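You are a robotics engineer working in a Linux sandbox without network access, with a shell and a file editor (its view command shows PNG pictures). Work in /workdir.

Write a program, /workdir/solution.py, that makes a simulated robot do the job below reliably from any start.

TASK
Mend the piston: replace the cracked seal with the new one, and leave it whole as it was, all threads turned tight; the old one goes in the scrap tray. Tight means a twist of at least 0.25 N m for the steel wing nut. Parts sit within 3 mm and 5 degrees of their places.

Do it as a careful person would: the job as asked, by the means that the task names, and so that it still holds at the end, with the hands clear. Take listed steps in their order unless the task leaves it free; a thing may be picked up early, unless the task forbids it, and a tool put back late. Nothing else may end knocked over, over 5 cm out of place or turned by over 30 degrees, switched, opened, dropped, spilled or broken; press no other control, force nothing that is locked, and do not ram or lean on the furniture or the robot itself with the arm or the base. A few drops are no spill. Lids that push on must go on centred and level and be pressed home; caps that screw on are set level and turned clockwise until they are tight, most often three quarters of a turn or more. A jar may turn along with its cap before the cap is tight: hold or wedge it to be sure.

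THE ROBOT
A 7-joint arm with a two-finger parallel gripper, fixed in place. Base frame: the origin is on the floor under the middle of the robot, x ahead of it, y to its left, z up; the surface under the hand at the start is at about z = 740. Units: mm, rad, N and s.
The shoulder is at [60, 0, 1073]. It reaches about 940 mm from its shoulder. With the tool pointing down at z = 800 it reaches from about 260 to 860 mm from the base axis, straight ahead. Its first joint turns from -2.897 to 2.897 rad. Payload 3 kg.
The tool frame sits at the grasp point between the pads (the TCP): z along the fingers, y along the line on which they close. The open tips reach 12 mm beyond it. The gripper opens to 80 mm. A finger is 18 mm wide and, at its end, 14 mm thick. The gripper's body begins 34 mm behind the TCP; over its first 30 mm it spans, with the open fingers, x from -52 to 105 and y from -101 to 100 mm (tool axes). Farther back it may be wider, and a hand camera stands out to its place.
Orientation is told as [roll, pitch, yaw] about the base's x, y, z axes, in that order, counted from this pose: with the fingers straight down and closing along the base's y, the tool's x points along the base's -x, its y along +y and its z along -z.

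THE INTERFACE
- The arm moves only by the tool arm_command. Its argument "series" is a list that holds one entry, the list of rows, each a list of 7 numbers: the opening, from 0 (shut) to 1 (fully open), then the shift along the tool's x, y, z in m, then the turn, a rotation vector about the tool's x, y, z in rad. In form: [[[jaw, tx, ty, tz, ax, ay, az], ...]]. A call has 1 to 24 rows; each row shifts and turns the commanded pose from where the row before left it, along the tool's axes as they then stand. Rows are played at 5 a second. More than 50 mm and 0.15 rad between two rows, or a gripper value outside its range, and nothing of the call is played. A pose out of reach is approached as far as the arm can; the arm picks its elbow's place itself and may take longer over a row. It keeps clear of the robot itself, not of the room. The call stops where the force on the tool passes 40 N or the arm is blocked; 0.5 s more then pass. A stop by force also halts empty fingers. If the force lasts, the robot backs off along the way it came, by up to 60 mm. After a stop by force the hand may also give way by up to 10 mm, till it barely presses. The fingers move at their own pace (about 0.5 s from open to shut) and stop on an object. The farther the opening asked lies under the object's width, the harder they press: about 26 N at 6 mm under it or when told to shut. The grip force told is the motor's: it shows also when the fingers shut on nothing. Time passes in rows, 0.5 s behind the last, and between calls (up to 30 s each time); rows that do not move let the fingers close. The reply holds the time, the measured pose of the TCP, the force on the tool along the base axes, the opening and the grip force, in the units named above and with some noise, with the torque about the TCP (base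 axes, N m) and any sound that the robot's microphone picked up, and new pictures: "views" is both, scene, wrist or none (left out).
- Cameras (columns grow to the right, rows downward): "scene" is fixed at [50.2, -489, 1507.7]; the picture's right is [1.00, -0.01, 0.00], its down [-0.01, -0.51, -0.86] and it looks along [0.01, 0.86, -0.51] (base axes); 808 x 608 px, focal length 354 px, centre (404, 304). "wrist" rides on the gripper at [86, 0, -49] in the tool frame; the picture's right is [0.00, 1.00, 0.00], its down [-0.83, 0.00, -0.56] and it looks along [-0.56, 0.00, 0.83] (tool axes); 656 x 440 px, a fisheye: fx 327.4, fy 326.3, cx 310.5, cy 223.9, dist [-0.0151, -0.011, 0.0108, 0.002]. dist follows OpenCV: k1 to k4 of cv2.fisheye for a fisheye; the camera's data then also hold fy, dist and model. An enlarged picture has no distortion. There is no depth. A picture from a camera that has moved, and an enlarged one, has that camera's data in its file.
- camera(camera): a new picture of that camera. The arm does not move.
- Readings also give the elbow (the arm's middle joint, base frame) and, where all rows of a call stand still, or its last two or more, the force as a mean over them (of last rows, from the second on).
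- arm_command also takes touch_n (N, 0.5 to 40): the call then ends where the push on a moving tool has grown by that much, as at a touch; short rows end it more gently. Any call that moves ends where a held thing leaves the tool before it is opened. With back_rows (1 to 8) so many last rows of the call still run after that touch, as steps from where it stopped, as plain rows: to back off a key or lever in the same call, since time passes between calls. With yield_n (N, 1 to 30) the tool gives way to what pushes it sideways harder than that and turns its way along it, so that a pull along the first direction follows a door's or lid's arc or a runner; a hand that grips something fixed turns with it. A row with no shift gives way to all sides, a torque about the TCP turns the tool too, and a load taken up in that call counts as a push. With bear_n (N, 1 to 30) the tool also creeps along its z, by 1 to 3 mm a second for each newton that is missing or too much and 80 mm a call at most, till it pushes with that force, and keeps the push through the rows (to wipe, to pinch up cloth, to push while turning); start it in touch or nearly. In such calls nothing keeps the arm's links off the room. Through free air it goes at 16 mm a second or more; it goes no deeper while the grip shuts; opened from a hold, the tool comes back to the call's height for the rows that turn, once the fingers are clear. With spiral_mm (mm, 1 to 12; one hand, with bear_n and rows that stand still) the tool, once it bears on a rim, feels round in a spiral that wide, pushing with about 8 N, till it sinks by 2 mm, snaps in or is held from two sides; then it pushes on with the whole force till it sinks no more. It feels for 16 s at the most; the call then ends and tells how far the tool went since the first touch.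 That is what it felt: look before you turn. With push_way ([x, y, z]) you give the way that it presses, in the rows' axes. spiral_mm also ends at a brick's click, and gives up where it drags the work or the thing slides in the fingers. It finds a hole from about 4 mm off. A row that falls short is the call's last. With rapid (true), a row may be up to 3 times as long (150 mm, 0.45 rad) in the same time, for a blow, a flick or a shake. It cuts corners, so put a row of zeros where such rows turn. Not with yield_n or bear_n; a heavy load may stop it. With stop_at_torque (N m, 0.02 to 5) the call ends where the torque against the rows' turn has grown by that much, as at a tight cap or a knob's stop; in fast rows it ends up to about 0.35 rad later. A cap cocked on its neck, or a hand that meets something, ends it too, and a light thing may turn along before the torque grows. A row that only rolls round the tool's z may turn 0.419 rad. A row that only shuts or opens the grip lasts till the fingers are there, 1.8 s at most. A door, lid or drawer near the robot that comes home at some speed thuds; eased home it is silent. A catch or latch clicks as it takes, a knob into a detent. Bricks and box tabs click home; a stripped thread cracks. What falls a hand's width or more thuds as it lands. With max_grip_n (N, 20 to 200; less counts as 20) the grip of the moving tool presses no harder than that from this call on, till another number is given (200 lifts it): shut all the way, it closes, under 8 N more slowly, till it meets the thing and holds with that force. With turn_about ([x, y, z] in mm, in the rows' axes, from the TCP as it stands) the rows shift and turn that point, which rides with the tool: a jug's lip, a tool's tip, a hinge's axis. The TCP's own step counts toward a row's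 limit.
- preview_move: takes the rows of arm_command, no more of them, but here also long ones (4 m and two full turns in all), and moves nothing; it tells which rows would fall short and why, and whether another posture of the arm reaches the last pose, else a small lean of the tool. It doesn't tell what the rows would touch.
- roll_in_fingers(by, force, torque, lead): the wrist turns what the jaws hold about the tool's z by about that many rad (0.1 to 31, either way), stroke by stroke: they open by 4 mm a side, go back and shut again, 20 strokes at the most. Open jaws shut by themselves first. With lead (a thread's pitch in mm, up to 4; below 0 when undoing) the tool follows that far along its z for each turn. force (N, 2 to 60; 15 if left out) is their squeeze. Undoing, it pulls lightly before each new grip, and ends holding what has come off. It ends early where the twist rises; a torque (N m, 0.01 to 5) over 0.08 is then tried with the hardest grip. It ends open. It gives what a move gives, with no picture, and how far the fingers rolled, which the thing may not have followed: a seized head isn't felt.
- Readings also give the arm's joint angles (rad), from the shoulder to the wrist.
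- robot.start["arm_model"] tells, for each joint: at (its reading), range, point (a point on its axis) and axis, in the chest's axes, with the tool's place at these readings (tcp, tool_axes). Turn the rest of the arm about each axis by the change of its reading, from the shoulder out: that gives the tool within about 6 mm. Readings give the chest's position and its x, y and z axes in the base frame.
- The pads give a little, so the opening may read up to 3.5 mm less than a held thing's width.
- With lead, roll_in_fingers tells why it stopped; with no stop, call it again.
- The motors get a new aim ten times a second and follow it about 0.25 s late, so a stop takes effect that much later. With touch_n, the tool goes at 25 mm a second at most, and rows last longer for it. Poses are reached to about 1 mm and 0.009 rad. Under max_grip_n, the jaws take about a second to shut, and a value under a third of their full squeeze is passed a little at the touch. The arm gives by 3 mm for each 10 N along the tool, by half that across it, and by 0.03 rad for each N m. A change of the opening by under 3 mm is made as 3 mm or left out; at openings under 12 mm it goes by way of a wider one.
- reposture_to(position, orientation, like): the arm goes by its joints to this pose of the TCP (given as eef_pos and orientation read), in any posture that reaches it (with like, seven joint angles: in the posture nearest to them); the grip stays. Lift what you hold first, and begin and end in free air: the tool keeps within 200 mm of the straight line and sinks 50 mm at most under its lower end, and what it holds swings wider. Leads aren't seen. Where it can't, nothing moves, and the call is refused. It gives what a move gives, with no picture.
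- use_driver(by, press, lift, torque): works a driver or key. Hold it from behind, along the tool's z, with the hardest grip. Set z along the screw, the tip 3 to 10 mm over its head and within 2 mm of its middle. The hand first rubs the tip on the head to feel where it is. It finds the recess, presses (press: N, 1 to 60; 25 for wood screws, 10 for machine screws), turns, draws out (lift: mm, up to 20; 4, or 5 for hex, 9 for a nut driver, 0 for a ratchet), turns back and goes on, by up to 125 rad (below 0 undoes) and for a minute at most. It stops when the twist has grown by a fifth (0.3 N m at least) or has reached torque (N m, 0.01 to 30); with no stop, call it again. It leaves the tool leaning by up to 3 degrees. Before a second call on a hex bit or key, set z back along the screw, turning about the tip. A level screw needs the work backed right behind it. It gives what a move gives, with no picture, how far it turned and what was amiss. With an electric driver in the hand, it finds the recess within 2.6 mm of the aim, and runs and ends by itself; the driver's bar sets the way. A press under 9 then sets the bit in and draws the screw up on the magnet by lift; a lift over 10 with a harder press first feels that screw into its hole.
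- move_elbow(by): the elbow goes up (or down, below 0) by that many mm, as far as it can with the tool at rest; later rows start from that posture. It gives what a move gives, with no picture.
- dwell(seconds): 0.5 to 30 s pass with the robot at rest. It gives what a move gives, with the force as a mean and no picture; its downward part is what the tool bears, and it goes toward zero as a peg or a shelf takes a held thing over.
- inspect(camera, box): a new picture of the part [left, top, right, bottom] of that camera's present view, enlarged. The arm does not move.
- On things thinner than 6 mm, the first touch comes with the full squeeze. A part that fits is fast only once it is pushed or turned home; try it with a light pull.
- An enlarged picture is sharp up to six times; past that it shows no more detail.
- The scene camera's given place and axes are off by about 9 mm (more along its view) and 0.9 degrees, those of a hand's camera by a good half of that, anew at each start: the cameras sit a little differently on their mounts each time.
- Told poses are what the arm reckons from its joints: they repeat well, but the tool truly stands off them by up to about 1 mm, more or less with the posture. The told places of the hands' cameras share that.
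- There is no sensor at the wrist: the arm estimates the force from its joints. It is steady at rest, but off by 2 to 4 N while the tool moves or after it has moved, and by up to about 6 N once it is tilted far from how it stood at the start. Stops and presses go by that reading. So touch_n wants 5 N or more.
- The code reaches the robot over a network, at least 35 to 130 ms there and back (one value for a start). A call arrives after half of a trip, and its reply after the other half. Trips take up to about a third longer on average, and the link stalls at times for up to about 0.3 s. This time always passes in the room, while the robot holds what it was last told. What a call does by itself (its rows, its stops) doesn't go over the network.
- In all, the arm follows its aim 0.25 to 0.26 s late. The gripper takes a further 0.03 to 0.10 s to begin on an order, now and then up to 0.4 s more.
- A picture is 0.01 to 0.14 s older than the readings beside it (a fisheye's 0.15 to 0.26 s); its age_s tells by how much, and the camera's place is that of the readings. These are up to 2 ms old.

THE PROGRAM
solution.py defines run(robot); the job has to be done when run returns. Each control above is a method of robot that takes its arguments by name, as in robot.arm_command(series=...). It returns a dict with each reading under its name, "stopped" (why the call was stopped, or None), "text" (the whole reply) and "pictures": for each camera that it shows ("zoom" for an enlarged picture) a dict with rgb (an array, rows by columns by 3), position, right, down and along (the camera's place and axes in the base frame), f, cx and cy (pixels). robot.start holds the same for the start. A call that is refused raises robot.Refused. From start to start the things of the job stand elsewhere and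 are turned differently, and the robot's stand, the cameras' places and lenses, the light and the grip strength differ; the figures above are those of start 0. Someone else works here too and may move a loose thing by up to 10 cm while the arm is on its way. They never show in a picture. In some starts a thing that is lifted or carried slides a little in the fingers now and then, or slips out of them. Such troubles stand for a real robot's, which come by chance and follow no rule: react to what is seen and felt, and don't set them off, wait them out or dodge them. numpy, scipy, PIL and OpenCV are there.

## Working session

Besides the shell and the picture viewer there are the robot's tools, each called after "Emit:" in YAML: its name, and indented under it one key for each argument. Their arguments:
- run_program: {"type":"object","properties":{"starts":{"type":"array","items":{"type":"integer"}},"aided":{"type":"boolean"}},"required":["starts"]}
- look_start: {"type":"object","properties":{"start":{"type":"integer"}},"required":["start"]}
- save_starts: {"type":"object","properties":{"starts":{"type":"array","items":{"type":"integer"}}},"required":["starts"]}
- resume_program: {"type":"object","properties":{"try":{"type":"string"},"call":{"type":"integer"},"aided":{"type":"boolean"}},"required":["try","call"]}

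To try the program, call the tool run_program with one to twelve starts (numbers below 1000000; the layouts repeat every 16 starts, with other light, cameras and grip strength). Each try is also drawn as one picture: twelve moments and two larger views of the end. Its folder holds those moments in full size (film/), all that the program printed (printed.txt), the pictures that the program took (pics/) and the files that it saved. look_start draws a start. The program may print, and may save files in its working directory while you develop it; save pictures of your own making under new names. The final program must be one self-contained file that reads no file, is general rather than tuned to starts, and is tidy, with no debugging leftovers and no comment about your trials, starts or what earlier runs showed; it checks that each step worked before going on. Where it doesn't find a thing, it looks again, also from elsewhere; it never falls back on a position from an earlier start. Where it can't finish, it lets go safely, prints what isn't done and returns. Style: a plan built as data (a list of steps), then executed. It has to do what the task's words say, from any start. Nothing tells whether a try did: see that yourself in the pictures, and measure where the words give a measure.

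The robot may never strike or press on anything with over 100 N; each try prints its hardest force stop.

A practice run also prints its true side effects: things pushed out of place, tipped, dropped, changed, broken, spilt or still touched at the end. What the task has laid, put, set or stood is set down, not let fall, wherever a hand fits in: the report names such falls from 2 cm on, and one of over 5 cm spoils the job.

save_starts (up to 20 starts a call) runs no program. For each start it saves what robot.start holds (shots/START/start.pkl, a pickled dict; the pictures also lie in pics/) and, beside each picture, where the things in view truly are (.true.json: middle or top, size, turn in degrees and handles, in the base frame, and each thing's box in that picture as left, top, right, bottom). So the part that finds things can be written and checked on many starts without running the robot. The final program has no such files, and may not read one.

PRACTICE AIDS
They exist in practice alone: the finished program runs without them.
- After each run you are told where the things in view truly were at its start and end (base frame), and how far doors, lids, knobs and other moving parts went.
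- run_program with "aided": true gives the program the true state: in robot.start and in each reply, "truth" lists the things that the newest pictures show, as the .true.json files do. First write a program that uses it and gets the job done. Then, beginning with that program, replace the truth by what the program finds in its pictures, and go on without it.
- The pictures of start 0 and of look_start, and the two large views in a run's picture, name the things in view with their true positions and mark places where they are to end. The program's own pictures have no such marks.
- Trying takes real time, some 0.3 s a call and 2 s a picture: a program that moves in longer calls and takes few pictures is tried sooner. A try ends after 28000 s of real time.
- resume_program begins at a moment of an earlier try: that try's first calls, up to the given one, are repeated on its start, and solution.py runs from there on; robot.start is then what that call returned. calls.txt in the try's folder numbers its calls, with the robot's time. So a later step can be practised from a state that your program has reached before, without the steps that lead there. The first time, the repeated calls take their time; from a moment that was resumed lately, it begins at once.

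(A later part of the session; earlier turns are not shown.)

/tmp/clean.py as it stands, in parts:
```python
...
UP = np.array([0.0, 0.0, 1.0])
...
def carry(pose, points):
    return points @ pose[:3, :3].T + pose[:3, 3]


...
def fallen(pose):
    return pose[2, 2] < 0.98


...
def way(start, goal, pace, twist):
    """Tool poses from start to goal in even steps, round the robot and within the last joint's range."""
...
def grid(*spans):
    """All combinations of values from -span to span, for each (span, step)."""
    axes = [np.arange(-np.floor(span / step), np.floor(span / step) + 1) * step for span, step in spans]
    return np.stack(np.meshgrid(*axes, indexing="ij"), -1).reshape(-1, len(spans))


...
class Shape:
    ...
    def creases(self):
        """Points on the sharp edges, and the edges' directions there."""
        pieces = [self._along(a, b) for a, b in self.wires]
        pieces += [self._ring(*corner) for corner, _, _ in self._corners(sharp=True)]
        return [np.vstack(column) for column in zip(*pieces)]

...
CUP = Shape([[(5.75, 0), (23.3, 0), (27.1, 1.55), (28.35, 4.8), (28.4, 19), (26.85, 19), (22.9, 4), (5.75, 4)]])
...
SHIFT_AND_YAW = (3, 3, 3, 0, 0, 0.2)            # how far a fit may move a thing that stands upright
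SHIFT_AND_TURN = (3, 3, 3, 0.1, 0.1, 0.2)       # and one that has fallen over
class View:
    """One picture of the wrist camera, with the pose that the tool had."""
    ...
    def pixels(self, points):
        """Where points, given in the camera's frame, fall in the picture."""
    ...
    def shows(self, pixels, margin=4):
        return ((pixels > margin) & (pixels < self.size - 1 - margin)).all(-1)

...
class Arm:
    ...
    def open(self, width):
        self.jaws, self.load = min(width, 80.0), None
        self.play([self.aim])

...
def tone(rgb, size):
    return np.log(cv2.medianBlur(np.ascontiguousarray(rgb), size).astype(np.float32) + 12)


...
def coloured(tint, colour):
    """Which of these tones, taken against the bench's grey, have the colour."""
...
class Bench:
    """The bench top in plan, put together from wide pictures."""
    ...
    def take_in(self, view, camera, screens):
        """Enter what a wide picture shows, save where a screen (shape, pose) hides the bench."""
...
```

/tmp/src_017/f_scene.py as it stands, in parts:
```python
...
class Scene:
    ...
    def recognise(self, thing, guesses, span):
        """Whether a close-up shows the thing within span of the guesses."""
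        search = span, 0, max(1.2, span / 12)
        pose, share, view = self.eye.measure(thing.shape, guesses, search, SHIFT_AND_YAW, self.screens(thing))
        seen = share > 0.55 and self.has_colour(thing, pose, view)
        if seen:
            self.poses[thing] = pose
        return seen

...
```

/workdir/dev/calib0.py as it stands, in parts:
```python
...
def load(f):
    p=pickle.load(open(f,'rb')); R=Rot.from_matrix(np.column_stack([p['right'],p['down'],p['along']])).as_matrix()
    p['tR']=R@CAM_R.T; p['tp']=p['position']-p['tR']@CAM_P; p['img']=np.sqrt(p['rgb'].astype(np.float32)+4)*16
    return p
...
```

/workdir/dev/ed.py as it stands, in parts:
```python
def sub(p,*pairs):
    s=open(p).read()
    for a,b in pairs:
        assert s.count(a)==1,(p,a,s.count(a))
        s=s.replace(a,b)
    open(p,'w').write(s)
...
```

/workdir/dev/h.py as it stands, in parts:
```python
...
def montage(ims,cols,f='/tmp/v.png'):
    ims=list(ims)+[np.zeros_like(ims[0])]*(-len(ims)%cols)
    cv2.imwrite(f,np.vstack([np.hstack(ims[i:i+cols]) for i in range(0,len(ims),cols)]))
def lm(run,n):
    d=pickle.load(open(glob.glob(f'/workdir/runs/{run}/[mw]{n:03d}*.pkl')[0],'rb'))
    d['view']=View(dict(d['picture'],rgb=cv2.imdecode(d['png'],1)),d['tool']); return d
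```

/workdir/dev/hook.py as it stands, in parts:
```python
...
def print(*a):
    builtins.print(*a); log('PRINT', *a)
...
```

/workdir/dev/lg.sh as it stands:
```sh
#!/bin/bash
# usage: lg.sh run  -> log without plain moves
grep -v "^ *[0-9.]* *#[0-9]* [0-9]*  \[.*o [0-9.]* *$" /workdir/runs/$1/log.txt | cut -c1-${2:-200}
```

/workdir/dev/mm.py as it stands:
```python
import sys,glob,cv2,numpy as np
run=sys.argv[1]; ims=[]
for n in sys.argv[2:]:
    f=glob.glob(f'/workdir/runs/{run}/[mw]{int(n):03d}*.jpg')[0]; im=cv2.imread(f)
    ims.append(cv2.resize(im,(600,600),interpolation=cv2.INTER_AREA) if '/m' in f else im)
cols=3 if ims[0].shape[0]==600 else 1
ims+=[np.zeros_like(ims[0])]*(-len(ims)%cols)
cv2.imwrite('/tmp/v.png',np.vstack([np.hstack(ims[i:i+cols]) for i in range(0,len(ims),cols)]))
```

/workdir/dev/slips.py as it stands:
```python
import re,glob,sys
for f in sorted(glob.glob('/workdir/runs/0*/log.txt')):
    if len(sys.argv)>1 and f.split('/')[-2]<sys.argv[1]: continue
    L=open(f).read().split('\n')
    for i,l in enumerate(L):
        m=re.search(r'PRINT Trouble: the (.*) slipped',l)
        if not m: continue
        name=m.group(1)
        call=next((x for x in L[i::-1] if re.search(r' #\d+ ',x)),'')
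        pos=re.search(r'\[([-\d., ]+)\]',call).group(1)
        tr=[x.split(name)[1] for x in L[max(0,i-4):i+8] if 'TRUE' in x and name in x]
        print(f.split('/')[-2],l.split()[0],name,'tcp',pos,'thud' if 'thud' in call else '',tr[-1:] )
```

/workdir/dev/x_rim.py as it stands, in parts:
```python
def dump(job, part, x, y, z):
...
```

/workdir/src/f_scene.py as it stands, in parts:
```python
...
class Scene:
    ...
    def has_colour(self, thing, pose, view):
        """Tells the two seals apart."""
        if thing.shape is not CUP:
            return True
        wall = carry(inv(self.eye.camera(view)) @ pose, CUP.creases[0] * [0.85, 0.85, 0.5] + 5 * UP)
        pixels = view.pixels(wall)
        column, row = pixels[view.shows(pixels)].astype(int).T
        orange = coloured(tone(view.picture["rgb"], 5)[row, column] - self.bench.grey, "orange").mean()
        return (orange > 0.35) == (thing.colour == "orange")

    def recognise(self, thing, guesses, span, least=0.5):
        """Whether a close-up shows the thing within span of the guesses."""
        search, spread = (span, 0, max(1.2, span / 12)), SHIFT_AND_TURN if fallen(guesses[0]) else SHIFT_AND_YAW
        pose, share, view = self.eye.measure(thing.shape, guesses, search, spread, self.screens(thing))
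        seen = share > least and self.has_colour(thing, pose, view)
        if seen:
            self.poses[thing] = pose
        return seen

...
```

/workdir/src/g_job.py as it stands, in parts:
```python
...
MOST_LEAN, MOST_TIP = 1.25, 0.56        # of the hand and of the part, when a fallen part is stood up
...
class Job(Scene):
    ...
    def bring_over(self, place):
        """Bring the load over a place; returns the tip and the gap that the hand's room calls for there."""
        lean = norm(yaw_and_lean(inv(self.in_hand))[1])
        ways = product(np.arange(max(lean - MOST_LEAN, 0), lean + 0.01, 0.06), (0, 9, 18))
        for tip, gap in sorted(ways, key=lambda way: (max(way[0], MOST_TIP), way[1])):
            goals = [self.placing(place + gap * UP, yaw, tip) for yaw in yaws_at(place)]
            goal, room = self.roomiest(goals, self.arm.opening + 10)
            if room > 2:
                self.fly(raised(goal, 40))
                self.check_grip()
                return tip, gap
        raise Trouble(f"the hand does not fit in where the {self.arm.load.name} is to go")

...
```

View /tmp/v.png

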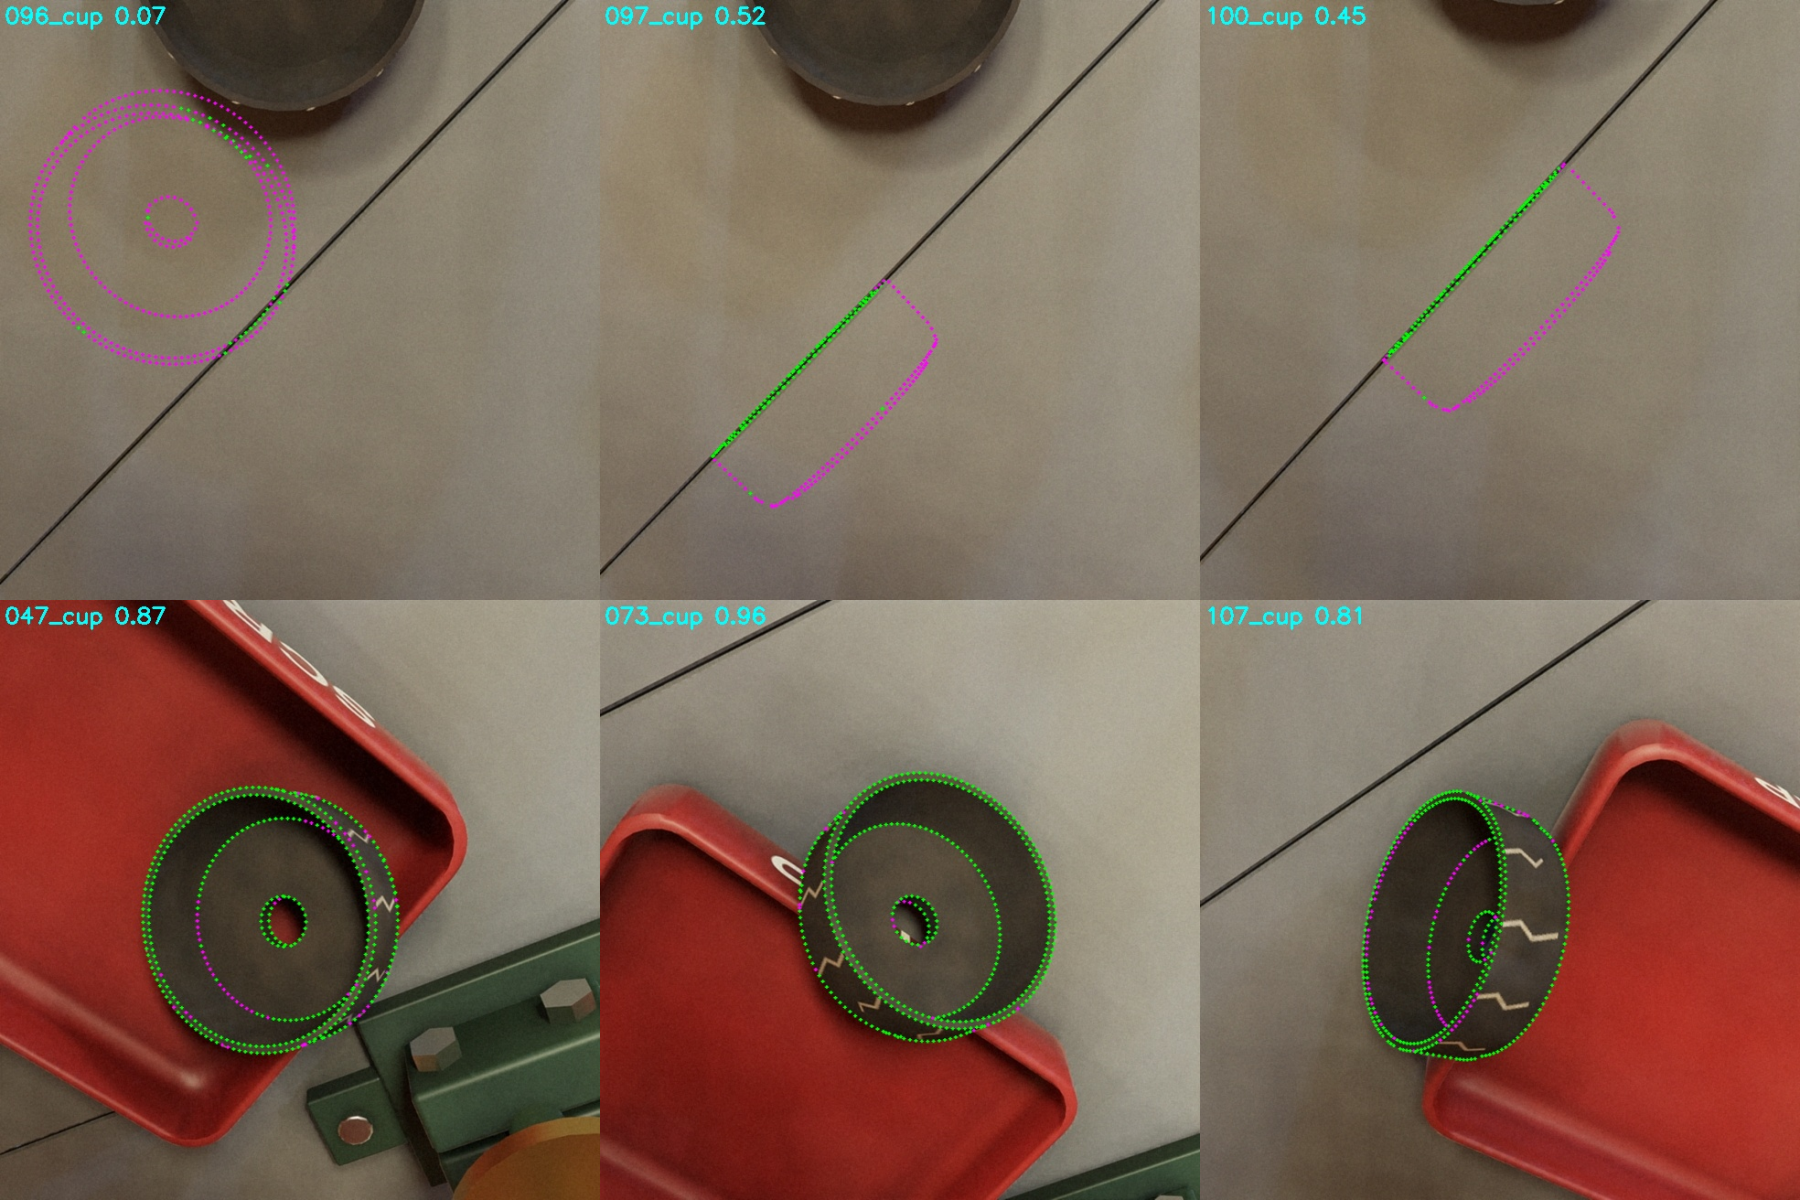

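```bash
cd /workdir; cat dev/h.py; cat > dev/t20.py <<'EOF'
exec(open('/tmp/clean.py').read())
import pickle,glob,re,sys
rows=[]
for d in sorted(glob.glob('/workdir/runs/02[0-7]*')+glob.glob('/workdir/runs/01[7-9]*')):
    log=open(d+'/log.txt').read()
    grey=None
    for f in sorted(glob.glob(d+'/[mw]*.pkl'),key=lambda f:f.split('/')[-1][1:4]):
        b=f.split('/')[-1]
        if b[0]=='m' and 'cup' not in b: continue
        p=pickle.load(open(f,'rb')); p['picture']['rgb']=cv2.imdecode(p['png'],1); v=View(p['picture'],p['tool'])
        if b[0]=='w':
            B=Bench(); B.take_in(v,p['camera'],[]); grey=B.grey; continue
        share=float(re.search(r'match %s .* share ([\d.]+)'%b[1:-4],log).group(1))
        pose=p['pose']
        if share<.55 or pose[2,3]<700 or grey is None: continue
        tr={n:np.linalg.norm(np.array(t[0])-pose[:3,3]) for n,t in p['truth'].items() if 'seal' in n}
        if not tr: continue
        name=min(tr,key=tr.get)
        if tr[name]>20: continue
        wall = carry(inv(p['camera']) @ pose, CUP.creases[0] * [0.85, 0.85, 0.5] + 5 * UP)
        px=v.pixels(wall); c,r=px[v.shows(px)].astype(int).T
        t=tone(v.picture['rgb'],5)[r,c]-grey
        m=np.median(t,0)
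        rows.append((name,d.split('/')[-1],b[1:4],coloured(t,'orange').mean(),np.median(t[:,0]-t[:,1]),np.median(t[:,1]-t[:,2]),m[0],pose[2,3]))
pickle.dump(rows,open('/tmp/col.pkl','wb'))
for n in ('new seal','cracked seal'):
    R=[r for r in rows if r[0]==n]; A=np.array([r[3:7] for r in R]); print(n,len(R)); print(np.percentile(A,[0,2,10,50,90,98,100],axis=0).round(2))
    for r in sorted(R,key=lambda r:r[3]*(1 if n=='new seal' else -1))[:8]: print('  ',r[1:3],np.round(r[3:],2))
EOF
python3 dev/t20.py; python3 dev/mm.py 027_start108 137 140 143
```

```text
import sys, pickle, time, glob, json
sys.path.insert(0,'/workdir/dev')
src=''.join(open(f).read() for f in sorted(glob.glob('/workdir/src/*.py')))
exec(compile(src,'/tmp/all.py','exec')); open('/tmp/all.py','w').write(src)
np.set_printoptions(suppress=True,linewidth=200,precision=2)
TILT=np.arctan2(0.562,0.827)
NOM=frame([86,0,-49.3],np.array([[0,-np.cos(TILT),-np.sin(TILT)],[1,0,0],[0,-np.sin(TILT),np.cos(TILT)]]))
def ld(f):
    p=pickle.load(open(f,'rb')); R=Rotation.from_matrix(np.column_stack([p['right'],p['down'],p['along']])).as_matrix()
    return View(p,frame(p['eef'],R@NOM[:3,:3].T))
def overlay(view,camera,shape,pose,screens=(),size=None):
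    ic=np.linalg.inv(camera); pts,t=visible_edges(shape,ic@pose,view,[(b,ic@p) for b,p in screens])
    im=view.picture['rgb'][...,::-1].copy()
    if len(pts):
        px,n=view.project(carry(ic@pose,pts),t@(ic@pose)[:3,:3].T); sc=view.focal[0]/(ic@pose)[2,3]
        off,r=view.nearest_edges(px,n,max(.4*sc,1.5))
        for q,o,rr in zip(px,off,r): cv2.circle(im,tuple((q*16).astype(int)),24,(0,255,0) if rr>.2 and abs(o)<max(.3*sc,1) else (255,0,255),-1,cv2.LINE_AA,4)
    return im if size is None else cv2.resize(im,(size,size),interpolation=cv2.INTER_AREA)
def montage(ims,cols,f='/tmp/v.png'):
    ims=list(ims)+[np.zeros_like(ims[0])]*(-len(ims)%cols)
    cv2.imwrite(f,np.vstack([np.hstack(ims[i:i+cols]) for i in range(0,len(ims),cols)]))
def lm(run,n):
    d=pickle.load(open(glob.glob(f'/workdir/runs/{run}/[mw]{n:03d}*.pkl')[0],'rb'))
    d['view']=View(dict(d['picture'],rgb=cv2.imdecode(d['png'],1)),d['tool']); return d
new seal 98
[[ 0.6   0.43  0.31 -0.92]
 [ 0.62  0.45  0.32 -0.9 ]
 [ 0.81  0.46  0.38 -0.67]
 [ 0.93  0.49  0.43 -0.37]
 [ 0.96  0.52  0.46 -0.2 ]
 [ 0.96  0.54  0.48 -0.08]
 [ 0.97  0.57  0.49 -0.05]]
   ('017_start13', '010') [ 6.0000e-01  4.6000e-01  3.1000e-01 -7.3000e-01  7.4055e+02]
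   ('022_start109', '010') [ 6.100e-01  4.400e-01  3.800e-01 -6.600e-01  7.389e+02]
   ('021_start13', '010') [ 6.2000e-01  4.7000e-01  3.1000e-01 -7.6000e-01  7.4052e+02]
   ('017_start13', '052') [ 6.9000e-01  5.2000e-01  3.4000e-01 -9.2000e-01  8.1634e+02]
   ('021_start13', '118') [ 7.9000e-01  4.8000e-01  3.8000e-01 -5.0000e-01  8.1647e+02]
   ('022_start111', '053') [ 7.9000e-01  5.1000e-01  3.9000e-01 -5.2000e-01  8.1595e+02]
   ('017_start3', '045') [ 8.0000e-01  5.1000e-01  3.8000e-01 -4.2000e-01  8.1603e+02]
   ('017_start5', '046') [ 8.0000e-01  4.7000e-01  3.9000e-01 -2.5000e-01  8.1625e+02]
cracked seal 133
[[ 0.    0.02 -0.05 -1.59]
 [ 0.    0.06  0.03 -1.48]
 [ 0.    0.07  0.05 -1.38]
 [ 0.    0.08  0.07 -1.06]
 [ 0.03  0.11  0.09 -0.86]
 [ 0.16  0.2   0.13 -0.73]
 [ 0.36  0.26  0.17 -0.66]]
   ('027_start108', '137') [ 3.6000e-01  2.6000e-01  1.7000e-01 -1.3100e+00  7.5404e+02]
   ('027_start108', '140') [ 3.6000e-01  2.6000e-01  1.7000e-01 -1.3800e+00  7.5418e+02]
   ('027_start108', '143') [ 3.5000e-01  2.6000e-01  1.7000e-01 -1.3300e+00  7.5416e+02]
   ('027_start108', '108') [ 5.0000e-02  1.4000e-01  1.1000e-01 -1.4400e+00  7.6426e+02]
   ('022_start113', '035') [ 4.0000e-02  1.0000e-01  1.0000e-01 -1.0600e+00  8.1508e+02]
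   ('017_start13', '035') [ 4.0000e-02  1.1000e-01  2.0000e-02 -1.4400e+00  8.1649e+02]
   ('017_start3', '035') [ 4.0000e-02  1.0000e-01  5.0000e-02 -1.2900e+00  8.1581e+02]
   ('022_start109', '035') [ 4.0000e-02  1.0000e-01  6.0000e-02 -1.3700e+00  8.1534e+02]
```

View /tmp/v.png

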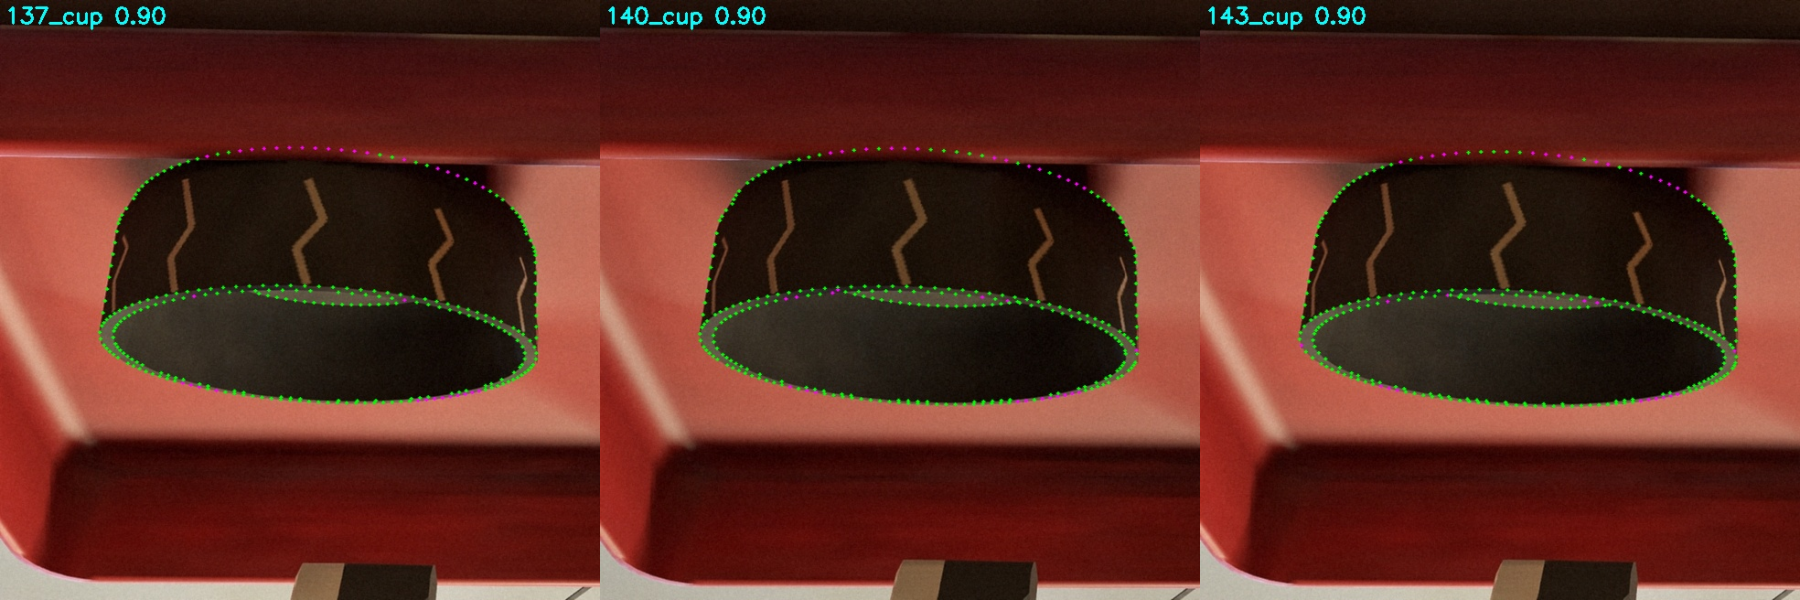

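```bash
cd /workdir; python3 - <<'EOF'
exec(open('dev/ed.py').read())
sub('src/f_scene.py',
('''        orange = coloured(tone(view.picture["rgb"], 5)[row, column] - self.bench.grey, "orange").mean()
        return (orange > 0.35) == (thing.colour == "orange")''',
'''        red, _, blue = (tone(view.picture["rgb"], 5)[row, column] - self.bench.grey).T
        return (np.median(red - blue) > 0.6) == (thing.colour == "orange")'''),
('''        search, spread = (span, 0, max(1.2, span / 12)), SHIFT_AND_TURN if fallen(guesses[0]) else SHIFT_AND_YAW
''','''        search = span, 0, max(1.2, span / 12)
        spread, least = (SHIFT_AND_TURN, least + 0.08) if fallen(guesses[0]) else (SHIFT_AND_YAW, least)
'''))
sub('src/g_job.py',
('''        ways = product(np.arange(max(lean - MOST_LEAN, 0), lean + 0.01, 0.06), (0, 9, 18))
        for tip, gap in sorted(ways, key=lambda way: (max(way[0], MOST_TIP), way[1])):''',
'''        options = product(np.arange(max(lean - MOST_LEAN, 0), lean + 0.01, 0.06), (0, 9, 18))
        for tip, gap in sorted(options, key=lambda option: (max(option[0], MOST_TIP), option[1])):'''))
EOF
sed -i 's/rows.append((name,d.split(.\/.)\[-1\],b\[1:4\],coloured(t,.orange.).mean()/rows.append((name,d.split("\/")[-1],b[1:4],np.median(t[:,0]-t[:,2])/' dev/t20.py; dev/build.sh; python3 dev/t20.py | grep -v "^   ("; grep -h "match.*nut\|match.*follower" runs/02[3-7]*/log.txt | awk '{for(i=1;i<=NF;i++){if($i=="tilt")t=$(i+1); if($i=="share")s=$(i+1)}; if(t>15 && $0 ~ / 7[3-9][0-9]\.[0-9 ]*\] yaw/) printf "%s:%s:%s ", $3,t,s}'
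```

```text
1412 /tmp/clean.py
new seal 98
[[ 0.78  0.43  0.31 -0.92]
 [ 0.81  0.45  0.32 -0.9 ]
 [ 0.88  0.46  0.38 -0.67]
 [ 0.92  0.49  0.43 -0.37]
 [ 0.97  0.52  0.46 -0.2 ]
 [ 0.98  0.54  0.48 -0.08]
 [ 1.01  0.57  0.49 -0.05]]
cracked seal 133
[[-0.03  0.02 -0.05 -1.59]
 [ 0.11  0.06  0.03 -1.48]
 [ 0.13  0.07  0.05 -1.38]
 [ 0.16  0.08  0.07 -1.06]
 [ 0.2   0.11  0.09 -0.86]
 [ 0.33  0.2   0.13 -0.73]
 [ 0.48  0.26  0.17 -0.66]]
004_nut:121.4:0.67 005_nut:121.9:0.82 007_nut:121.7:0.72 008_nut:121.6:0.78 021_nut:119.1:0.26 023_nut:122.5:0.19 004_nut:90.2:0.73 005_nut:89.9:0.80 007_nut:89.6:0.61 008_nut:89.8:0.81 004_nut:90.1:0.73 006_nut:121.8:0.81 007_nut:122.0:0.79 010_nut:89.4:0.76 012_nut:122.0:0.81 013_nut:121.3:0.79 016_nut:90.0:0.70 018_nut:122.0:0.77 019_nut:121.5:0.81 022_nut:89.7:0.69 024_nut:122.2:0.73 025_nut:121.5:0.78 028_nut:89.3:0.65 030_nut:121.9:0.83 031_nut:121.5:0.78 034_nut:88.9:0.70 036_nut:121.9:0.79 037_nut:121.8:0.80 040_nut:90.5:0.76 042_nut:121.3:0.75 043_nut:122.0:0.75 046_nut:90.4:0.66 048_nut:121.9:0.78 049_nut:121.4:0.78 030_nut:85.7:0.24 032_nut:86.0:0.44 035_nut:89.2:0.79 037_nut:122.0:0.77 038_nut:121.6:0.80 
```

```bash
cd /workdir; python3 dev/slips.py 014 | cut -c1-170
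```

```text
014_start10 176.4 wing nut tcp 647.5, 80.4, 937.9 thud [' [652.0, 106.0, 754.0] 28.0 0']
014_start10 234.2 follower tcp 398.9, 213.2, 940.0 thud [' [405.0, 216.0, 755.0] 1.0 0']
014_start10 493.7 follower tcp 416.4, 291.9, 850.7  [' [416.0, 290.0, 755.0] 16.0 0']
014_start11 184.3 wing nut tcp 679.2, -99.7, 919.4  [' [680.0, -100.0, 873.0] 88.0 0']
014_start4 236.3 follower tcp 533.1, 218.7, 940.0 thud [' [540.0, 220.0, 755.0] -28.0 0']
014_start4 368.3 follower tcp 555.6, 227.5, 920.7 thud [' [549.0, 253.0, 755.0] -43.0 0']
017_start10 342.8 wing nut tcp 667.5, 64.7, 918.7 thud [' [672.0, 22.0, 750.0] 33.0 90']
017_start11 223.3 follower tcp 508.1, 54.5, 938.9 thud [' [538.0, 54.0, 755.0] -68.0 0']
017_start11 415.4 wing nut tcp 676.3, -137.7, 920.8 thud [' [669.0, -176.0, 754.0] -71.0 0']
021_start10 200.9 wing nut tcp 644.7, 62.9, 859.7  [' [649.0, 24.0, 749.0] 11.0 122']
021_start10 328.9 wing nut tcp 449.9, 194.2, 920.0 thud [' [460.0, 115.0, 749.0] -157.0 122']
021_start10 531.3 wing nut tcp 648.5, 59.9, 819.8  [' [670.0, 38.0, 750.0] 56.0 90']
021_start10 653.4 wing nut tcp 646.1, 63.6, 819.5  [' [599.0, 69.0, 749.0] -108.0 122']
021_start10 737.5 follower tcp 675.0, 114.4, 934.8 thud [' [677.0, 154.0, 755.0] -53.0 0']
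021_start10 790.2 cracked seal tcp 523.1, 457.7, 920.7 thud [' [547.0, 425.0, 764.0] -3.0 38']
022_start106 177.0 wing nut tcp 696.4, 138.5, 934.3 thud [' [651.0, 31.0, 749.0] -39.0 122']
022_start106 213.6 wing nut tcp 648.0, 28.1, 840.1  [' [649.0, 27.0, 749.0] -38.0 122']
022_start106 237.9 wing nut tcp 647.2, 24.2, 920.6 thud [' [641.0, 6.0, 750.0] -35.0 90']
022_start106 260.3 wing nut tcp 644.2, 9.8, 796.2  [' [621.0, -7.0, 754.0] 51.0 0']
022_start106 481.3 wing nut tcp 588.5, 146.3, 920.1 thud [' [565.0, 116.0, 754.0] -2.0 0']
022_start112 206.5 wing nut tcp 585.1, 247.4, 937.9 thud [' [594.0, 282.0, 754.0] -166.0 0']
026_start108 200.1 wing nut tcp 657.5, 303.3, 919.1  [' [511.0, 369.0, 750.0] 109.0 90']
027_start108 223.0 follower tcp 424.0, 273.9, 940.0 thud [' [455.0, 281.0, 755.0] -32.0 0']
027_start108 239.6 follower tcp 455.3, 280.9, 873.2  [' [452.0, 283.0, 755.0] -18.0 0']
027_start108 255.4 follower tcp 453.1, 283.7, 846.4  [' [451.0, 285.0, 755.0] -34.0 0']
027_start108 731.2 cracked seal tcp 455.6, 349.6, 920.1 thud [' [420.0, 364.0, 749.0] 121.0 0']
027_start108 959.7 cracked seal tcp 400.4, 375.0, 919.4 thud [' [367.0, 388.0, 749.0] -170.0 0']
```

Emit:
run_program:
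  starts: [202,218,234,203,204,205,206,207]
  aided: true

```text
start 202: the program ran to its end; ended at 400 s after 277 calls; force stops 0; side effects: none; picture: runs/028_start202/film.png
truly, at the start (base frame, mm): backing plate middle [658.0, 304.0, 813.0], turned -45.0 degrees; new seal middle [597.0, 223.0, 749.0], turned 56.0 degrees; brass follower middle [658.0, 304.0, 835.0], turned -45.0 degrees; steel wing nut middle [658.0, 304.0, 864.0], turned -45.0 degrees; cracked seal middle [658.0, 304.0, 825.0], turned -45.0 degrees; scrap tray top [488.0, 488.0, 744.0], turned -45.0 degrees
truly, at the end (base frame, mm): backing plate middle [658.0, 304.0, 813.0], turned -44.0 degrees; new seal middle [658.0, 305.0, 825.0], turned 60.0 degrees; brass follower middle [669.0, 227.0, 757.0], turned -60.0 degrees; steel wing nut middle [424.0, 249.0, 754.0], turned 33.0 degrees; cracked seal middle [486.0, 488.0, 753.0], turned 7.0 degrees; scrap tray top [488.0, 488.0, 744.0], turned -45.0 degrees; leaflet middle [786.0, 516.0, 873.0], turned -47.0 degrees; scrap tray middle [488.0, 488.0, 754.0], turned -45.0 degrees
Trouble: the follower slipped out of the fingers.
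Trouble: the hand does not fit in at the follower.
Trouble: the hand does not fit in at the follower.
Trouble: the hand does not fit in at the follower.
Trouble: the hand does not fit in at the follower.
Trouble: the hand does not fit in at the follower.
Trouble: the hand does not fit in at the follower.
Trouble: the hand does not fit in at the follower.
Trouble: the hand does not fit in at the follower.
Trouble: the hand does not fit in at the follower.
Trouble: the hand does not fit in at the follower.
Trouble: the hand does not fit in at the follower.
Not done: put the follower back; put the wing nut back; turn the wing nut tight; check the piston; check the scrap tray; stand clear.

start 218: the program ran to its end; ended at 562 s after 405 calls; force stops 0; side effects: none; picture: runs/028_start218/film.png
truly, at the start (base frame, mm): backing plate middle [658.0, 304.0, 813.0], turned -45.0 degrees; new seal middle [597.0, 223.0, 749.0], turned 56.0 degrees; brass follower middle [658.0, 304.0, 835.0], turned -45.0 degrees; steel wing nut middle [658.0, 304.0, 864.0], turned -45.0 degrees; cracked seal middle [658.0, 304.0, 825.0], turned -45.0 degrees; scrap tray top [488.0, 488.0, 744.0], turned -45.0 degrees
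truly, at the end (base frame, mm): backing plate middle [658.0, 305.0, 813.0], turned -43.0 degrees; new seal middle [658.0, 304.0, 825.0], turned 44.0 degrees; brass follower middle [657.0, 304.0, 835.0], turned -41.0 degrees; steel wing nut middle [658.0, 304.0, 864.0], turned -50.0 degrees; cracked seal middle [488.0, 488.0, 753.0], turned 9.0 degrees; scrap tray top [488.0, 488.0, 744.0], turned -45.0 degrees; scrap tray middle [488.0, 488.0, 754.0], turned -45.0 degrees
Trouble: the new seal slipped out of the fingers.
The piston has its new seal, and the cracked one is in the scrap tray.

start 234: the program ran to its end; ended at 605 s after 419 calls; force stops 0; side effects: none; picture: runs/028_start234/film.png
truly, at the start (base frame, mm): backing plate middle [658.0, 304.0, 813.0], turned -45.0 degrees; new seal middle [597.0, 223.0, 749.0], turned 56.0 degrees; brass follower middle [658.0, 304.0, 835.0], turned -45.0 degrees; steel wing nut middle [658.0, 304.0, 864.0], turned -45.0 degrees; cracked seal middle [658.0, 304.0, 825.0], turned -45.0 degrees; scrap tray top [488.0, 488.0, 744.0], turned -45.0 degrees
truly, at the end (base frame, mm): backing plate middle [658.0, 304.0, 813.0], turned -45.0 degrees; new seal middle [657.0, 305.0, 825.0], turned 74.0 degrees; brass follower middle [657.0, 305.0, 835.0], turned -41.0 degrees; steel wing nut middle [658.0, 304.0, 864.0], turned -48.0 degrees; cracked seal middle [489.0, 489.0, 753.0], turned 7.0 degrees; scrap tray top [488.0, 488.0, 744.0], turned -45.0 degrees; scrap tray middle [488.0, 488.0, 754.0], turned -45.0 degrees
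Trouble: the new seal slipped out of the fingers.
The piston has its new seal, and the cracked one is in the scrap tray.

start 203: the program ran to its end; ended at 606 s after 430 calls; force stops 0; side effects: none; picture: runs/028_start203/film.png
truly, at the start (base frame, mm): backing plate middle [680.0, -100.0, 813.0], turned -90.0 degrees; new seal middle [491.0, -164.0, 749.0], turned 74.0 degrees; brass follower middle [680.0, -100.0, 835.0], turned -90.0 degrees; steel wing nut middle [680.0, -100.0, 864.0], turned -90.0 degrees; cracked seal middle [680.0, -100.0, 825.0], turned -90.0 degrees; scrap tray top [690.0, 150.0, 744.0], turned -90.0 degrees
truly, at the end (base frame, mm): backing plate middle [680.0, -100.0, 813.0], turned -90.0 degrees; new seal middle [680.0, -100.0, 825.0], turned 86.0 degrees; brass follower middle [680.0, -100.0, 835.0], turned -77.0 degrees; steel wing nut middle [680.0, -100.0, 864.0], turned -102.0 degrees; cracked seal middle [691.0, 150.0, 753.0], turned -105.0 degrees; scrap tray top [690.0, 150.0, 744.0], turned -90.0 degrees
Trouble: the follower slipped out of the fingers.
The piston has its new seal, and the cracked one is in the scrap tray.

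start 204: the program ran to its end; ended at 597 s after 421 calls; force stops 0; side effects: none; picture: runs/028_start204/film.png
truly, at the start (base frame, mm): backing plate middle [658.0, 304.0, 813.0], turned -45.0 degrees; new seal middle [811.0, 248.0, 749.0], turned -21.0 degrees; brass follower middle [658.0, 304.0, 835.0], turned -45.0 degrees; steel wing nut middle [658.0, 304.0, 864.0], turned -45.0 degrees; cracked seal middle [658.0, 304.0, 825.0], turned -45.0 degrees; scrap tray top [634.0, 185.0, 744.0], turned -106.0 degrees
truly, at the end (base frame, mm): backing plate middle [658.0, 303.0, 813.0], turned -45.0 degrees; new seal middle [658.0, 303.0, 825.0], turned -16.0 degrees; brass follower middle [657.0, 303.0, 835.0], turned -41.0 degrees; steel wing nut middle [658.0, 304.0, 864.0], turned -56.0 degrees; cracked seal middle [632.0, 182.0, 753.0], turned -129.0 degrees; scrap tray top [634.0, 185.0, 744.0], turned -106.0 degrees; scrap tray middle [634.0, 185.0, 754.0], turned -106.0 degrees
Trouble: the new seal is no longer where it was.
The piston has its new seal, and the cracked one is in the scrap tray.

start 205: the program ran to its end; ended at 594 s after 427 calls; force stops 0; side effects: none; picture: runs/028_start205/film.png
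truly, at the start (base frame, mm): backing plate middle [780.0, -200.0, 813.0], turned -90.0 degrees; new seal middle [849.0, -250.0, 749.0], turned -27.0 degrees; brass follower middle [780.0, -200.0, 835.0], turned -90.0 degrees; steel wing nut middle [780.0, -200.0, 864.0], turned -90.0 degrees; cracked seal middle [780.0, -200.0, 825.0], turned -90.0 degrees; scrap tray top [790.0, 50.0, 744.0], turned -90.0 degrees
truly, at the end (base frame, mm): backing plate middle [780.0, -201.0, 813.0], turned -90.0 degrees; new seal middle [780.0, -201.0, 825.0], turned 170.0 degrees; brass follower middle [781.0, -201.0, 835.0], turned -84.0 degrees; steel wing nut middle [780.0, -200.0, 864.0], turned -100.0 degrees; cracked seal middle [792.0, 48.0, 753.0], turned -40.0 degrees; scrap tray top [790.0, 50.0, 744.0], turned -90.0 degrees; scrap tray middle [790.0, 50.0, 754.0], turned -90.0 degrees
The piston has its new seal, and the cracked one is in the scrap tray.

start 206: the program ran to its end; ended at 604 s after 435 calls; force stops 0; side effects: none; picture: runs/028_start206/film.png
truly, at the start (base frame, mm): backing plate middle [658.0, 445.0, 813.0], turned -45.0 degrees; new seal middle [708.0, 152.0, 749.0], turned -97.0 degrees; brass follower middle [658.0, 445.0, 835.0], turned -45.0 degrees; steel wing nut middle [658.0, 445.0, 864.0], turned -45.0 degrees; cracked seal middle [658.0, 445.0, 825.0], turned -45.0 degrees; scrap tray top [488.0, 629.0, 744.0], turned -45.0 degrees
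truly, at the end (base frame, mm): backing plate middle [658.0, 445.0, 813.0], turned -45.0 degrees; new seal middle [658.0, 446.0, 825.0], turned -74.0 degrees; brass follower middle [657.0, 445.0, 835.0], turned -32.0 degrees; steel wing nut middle [658.0, 445.0, 864.0], turned -56.0 degrees; cracked seal middle [488.0, 629.0, 753.0], turned -71.0 degrees; scrap tray top [488.0, 629.0, 744.0], turned -45.0 degrees
Trouble: the wing nut slipped out of the fingers.
The piston has its new seal, and the cracked one is in the scrap tray.

start 207: the program ran to its end; ended at 594 s after 434 calls; force stops 0; side effects: none; picture: runs/028_start207/film.png
truly, at the start (base frame, mm): backing plate middle [693.0, 339.0, 813.0], turned -45.0 degrees; new seal middle [836.0, 238.0, 749.0], turned -74.0 degrees; brass follower middle [693.0, 339.0, 835.0], turned -45.0 degrees; steel wing nut middle [693.0, 339.0, 864.0], turned -45.0 degrees; cracked seal middle [693.0, 339.0, 825.0], turned -45.0 degrees; scrap tray top [523.0, 523.0, 744.0], turned -45.0 degrees
truly, at the end (base frame, mm): backing plate middle [693.0, 339.0, 813.0], turned -44.0 degrees; new seal middle [694.0, 339.0, 825.0], turned -64.0 degrees; brass follower middle [693.0, 339.0, 835.0], turned -40.0 degrees; steel wing nut middle [693.0, 339.0, 864.0], turned -57.0 degrees; cracked seal middle [524.0, 523.0, 753.0], turned 6.0 degrees; scrap tray top [523.0, 523.0, 744.0], turned -45.0 degrees; scrap tray middle [523.0, 523.0, 754.0], turned -45.0 degrees
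The piston has its new seal, and the cracked one is in the scrap tray.
```

```bash
cd /workdir; python3 dev/slips.py 028 | cut -c1-170; dev/lg.sh 028_start202 170 | awk '/slipped/{f=1} {a[NR]=$0} f&&!g{for(i=NR-14;i<NR;i++)print a[i]; g=1} f' | head -60
```

```text
028_start202 313.1 follower tcp 661.9, 293.1, 932.8 thud [' [669.0, 227.0, 757.0] -60.0 112']
028_start203 215.3 follower tcp 680.3, -99.9, 892.8  [' [679.0, -100.0, 835.0] -83.0 0']
028_start206 185.9 wing nut tcp 458.0, 363.3, 936.7 thud [' [484.0, 377.0, 754.0] 12.0 0']
028_start218 276.6 new seal tcp 597.3, 222.6, 920.6 thud [' [592.0, 227.0, 749.0] 71.0 0']
028_start234 294.6 new seal tcp 596.5, 222.4, 912.0 thud [' [597.0, 222.0, 749.0] 71.0 0']
 292.2 pick_up follower
 292.2   roomiest [700.3   68.22 920.23] [ 0.11  0.   -0.    0.  ] room 22.0
 296.4   match 046_follower [699.71  68.21 738.95] yaw -1.1 tilt 0.0 share 0.89 moved [-0.59 -0.01 -1.29] cpu 0.7
 296.4   roomiest [699.71  68.21 767.95] [ 0.11  0.   -0.    0.  ] room 22.0
 301.1   match 047_follower [700.11  68.37 739.68] yaw -5.6 tilt 0.0 share 0.95 moved [0.4  0.16 0.73] cpu 0.4
 301.1 grasp follower  
 303.6       #222 8 {'touch_n': 8} [699.7, 68.0, 767.7] [0.002, 0.005, 0.108] F [0.2, 0.8, -1.3] Tz 0.0 o 45.9 
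 306.9       TRUE brass follower [700.0, 67.0, 908.0] -61.0 0
 308.9       TRUE brass follower [700.0, 68.0, 908.0] -61.0 0
 309.9   match 048_follower [-0.55  0.02 27.74] yaw -168.0 tilt 179.7 share 0.92 moved [15.84  0.02  5.  ] cpu 0.7
 309.9   check_grip [-0.55  0.02 27.74] axis [   5.59    1.1  -999.98]
 309.9   roomiest [657.02 304.18 931.97] [ 0.47 -0.    0.01  0.  ] room 22.0
 309.9       TRUE brass follower [668.0, 229.0, 757.0] -60.0 115
 309.9       #227 9  [661.9, 293.1, 932.8] [0.004, 0.01, 0.453] F [-0.5, -0.7, -0.3] Tz -0.1 o 0.0 ['heard: thud', 'stopped in row 9: the held thing left the tool; the co
 313.1 PRINT Trouble: the follower slipped out of the fingers.
 313.1 recover 
 313.1       TRUE brass follower [669.0, 227.0, 757.0] -60.0 112
 317.1   match 049_follower [657.74 302.57 828.12] yaw -0.0 tilt 0.6 share 0.29 moved [  0.39  -1.83 -12.12] cpu 0.5
 317.1 seated follower
 317.1 put_on follower
 317.1 pick_up follower
 317.1   roomiest [661.9  293.1  920.23] [ 0.45  0.   -0.    0.  ] room 22.0
 319.5   match 050_follower [683.81 310.2  740.23] yaw 0.0 tilt 0.0 share 0.00 moved [21.91 17.1   0.  ] cpu 0.4
 319.5   match 051_follower [632.21 280.94 764.14] yaw 134.9 tilt 79.5 share 0.47 moved [-29.69 -16.59  17.15] cpu 3.6
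 319.5   wide 52 [661.6 293.3 920.4]
 319.5   spots orange [[672.0, 226.0]]
 319.5   roomiest [671.64 226.34 920.23] [ 0.35  0.   -0.    0.  ] room 22.0
 325.9   match 053_follower [669.88 250.99 743.91] yaw -0.3 tilt 0.0 share 0.16 moved [-1.76 24.65  3.68] cpu 0.7
 325.9   match 054_follower [681.93 230.19 765.65] yaw -72.2 tilt 114.4 share 0.83 moved [10.29 -0.59 18.67] cpu 5.0
 325.9   roomiest [662.54 225.14 756.58] [ 0.25  0.1  -0.37  0.  ] room 0.0
 325.9   roomiest [662.54 225.14 756.58] [ 3.4   0.13 -0.48  0.  ] room 0.0
 325.9   roomiest [662.54 225.14 756.58] [ 0.25  0.05 -0.19  0.  ] room 0.0
 325.9   roomiest [662.54 225.14 756.58] [ 0.25  0.   -0.    0.  ] room 0.0
 325.9   roomiest [662.54 225.14 756.58] [ 0.25  0.1  -0.37  0.  ] room 0.0
 325.9   roomiest [662.54 225.14 756.58] [ 3.4   0.13 -0.48  0.  ] room 0.0
 325.9   roomiest [662.54 225.14 756.58] [ 0.25  0.05 -0.19  0.  ] room 0.0
 325.9   roomiest [662.54 225.14 756.58] [ 0.25  0.   -0.    0.  ] room 0.0
 325.9 PRINT Trouble: the hand does not fit in at the follower.
 325.9 recover 
 325.9 seated follower
 325.9 put_on follower
 325.9 pick_up follower
 325.9   roomiest [681.93 230.19 920.23] [ 0.35  0.   -0.    0.  ] room 22.0
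 333.7   match 055_follower [678.52 273.5  740.18] yaw 0.0 tilt 0.0 share 0.18 moved [-3.41 43.31 -0.05] cpu 0.7
 333.7   match 056_follower [682.51 230.41 761.38] yaw -76.0 tilt 111.5 share 0.91 moved [ 0.58 -4.21 14.39] cpu 4.8
 333.7   roomiest [662.71 225.22 754.25] [ 0.26  0.1  -0.37  0.  ] room 0.0
 333.7   roomiest [662.71 225.22 754.73] [ 3.4   0.13 -0.48  0.  ] room 0.0
 333.7   roomiest [662.71 225.22 753.53] [ 0.26  0.05 -0.19  0.  ] room 0.0
 333.7   roomiest [662.71 225.22 753.31] [ 0.26  0.   -0.    0.  ] room 0.0
 333.7   roomiest [662.71 225.22 754.25] [ 0.26  0.1  -0.37  0.  ] room 0.0
 333.7   roomiest [662.71 225.22 754.73] [ 3.4   0.13 -0.48  0.  ] room 0.0
 333.7   roomiest [662.71 225.22 753.53] [ 0.26  0.05 -0.19  0.  ] room 0.0
 333.7   roomiest [662.71 225.22 753.31] [ 0.26  0.   -0.    0.  ] room 0.0
 333.7 PRINT Trouble: the hand does not fit in at the follower.
 333.7 recover 
 333.7 seated follower
 333.7 put_on follower
 333.7 pick_up follower
 333.7   roomiest [682.51 230.41 920.23] [ 0.35  0.   -0.    0.  ] room 22.0
 341.3   match 057_follower [667.37 248.15 739.84] yaw 1.0 tilt 0.0 share 0.20 moved [-15.14  17.74  -0.39] cpu 0.7
```

View /workdir/runs/028_start202/film.png

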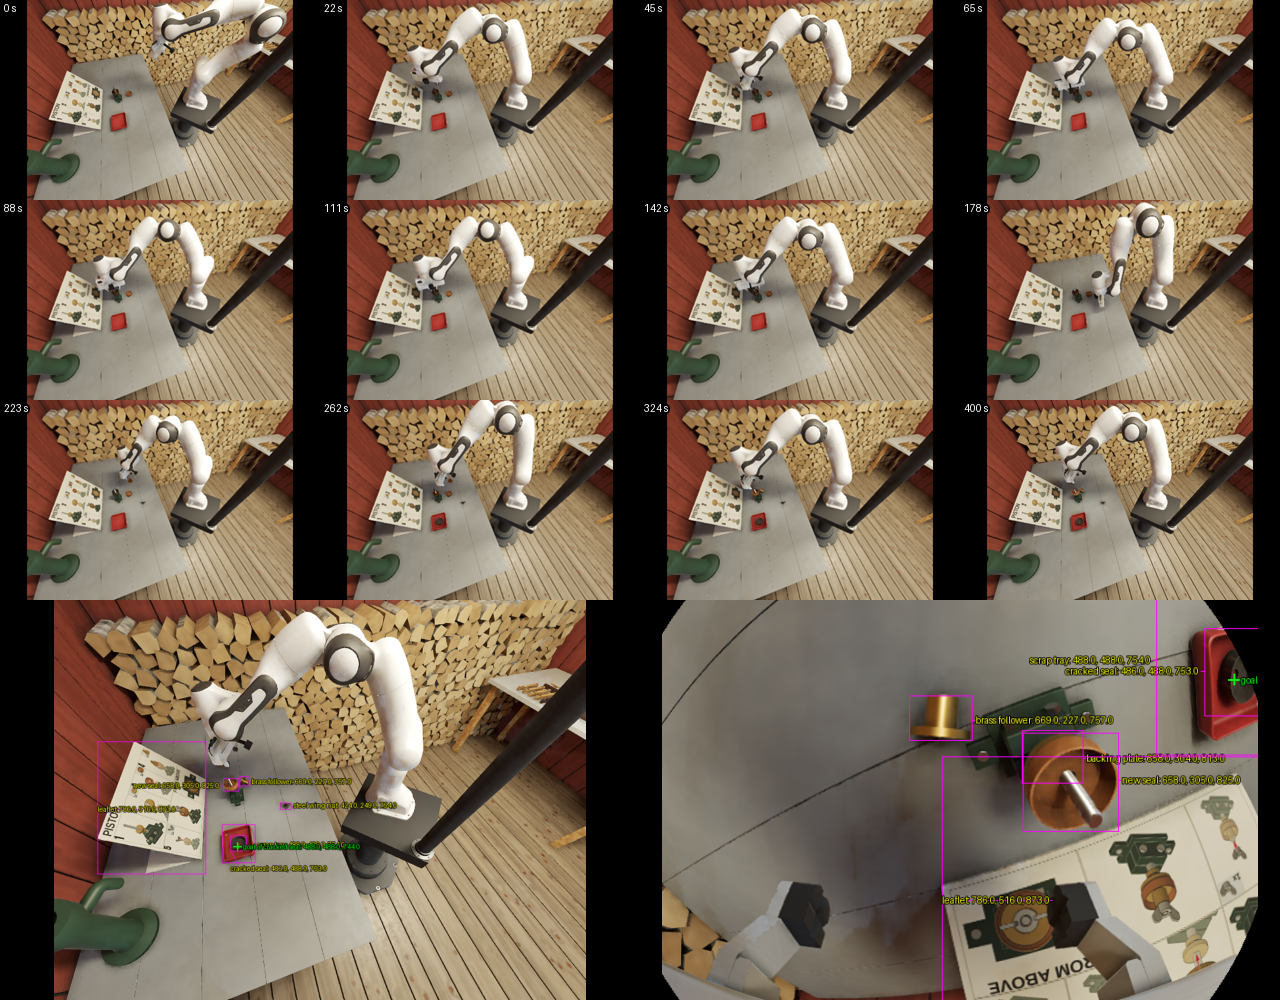

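```bash
cd /workdir; cat > dev/t21.py <<'EOF'
exec(open('dev/h.py').read())
def plan(run,n,z):
    d=lm(run,n); P=lm('028_start202',54)['piston'] if 'piston' not in d else d['piston']
    v=d['view']; g=grid((75,.25),(75,.25)); pts=carry(P,np.c_[g,np.full(len(g),z)])
    px=v.pixels(carry(inv(d['camera']),pts)).reshape(601,601,2).astype(np.float32)
    im=cv2.remap(v.picture['rgb'][...,::-1].copy(),px,None,cv2.INTER_LINEAR)[:600,:600].copy()
    im=np.clip(im*1.6,0,255).astype(np.uint8)
    for k in range(-70,71,10):
        c=(0,255,255) if k%50==0 else (255,255,255); q=300+4*k
        cv2.line(im,(q,0),(q,8),c); cv2.line(im,(0,q),(8,q),c)
        for j in range(-70,71,10): cv2.circle(im,(q,300+4*j),1,c,-1)
    cv2.putText(im,f'{n} z={z}',(15,25),0,.7,(0,255,255),2)
    return im
import os
print(sorted(f for f in os.listdir('runs/028_start202') if f.endswith('jpg'))[:14])
montage([plan('028_start202',52,-76),plan('028_start202',52,-66),plan('028_start202',52,-40),plan('028_start202',50,-76),plan('028_start202',50,-66),plan('028_start202',50,-40)],3)
EOF
python3 dev/t21.py; python3 dev/mm.py 028_start202 3 4 5 6 50 54; cp /tmp/v.png /tmp/v2.png; python3 dev/t21.py >/dev/null
```

```text
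['m003_piston.jpg', 'm004_piston.jpg', 'm005_piston.jpg', 'm006_piston.jpg', 'm010_cup.jpg', 'm012_tray.jpg', 'm013_nut.jpg', 'm014_nut.jpg', 'm015_nut.jpg', 'm016_nut.jpg', 'm017_nut.jpg', 'm018_nut.jpg', 'm019_nut.jpg', 'm020_nut.jpg']
```

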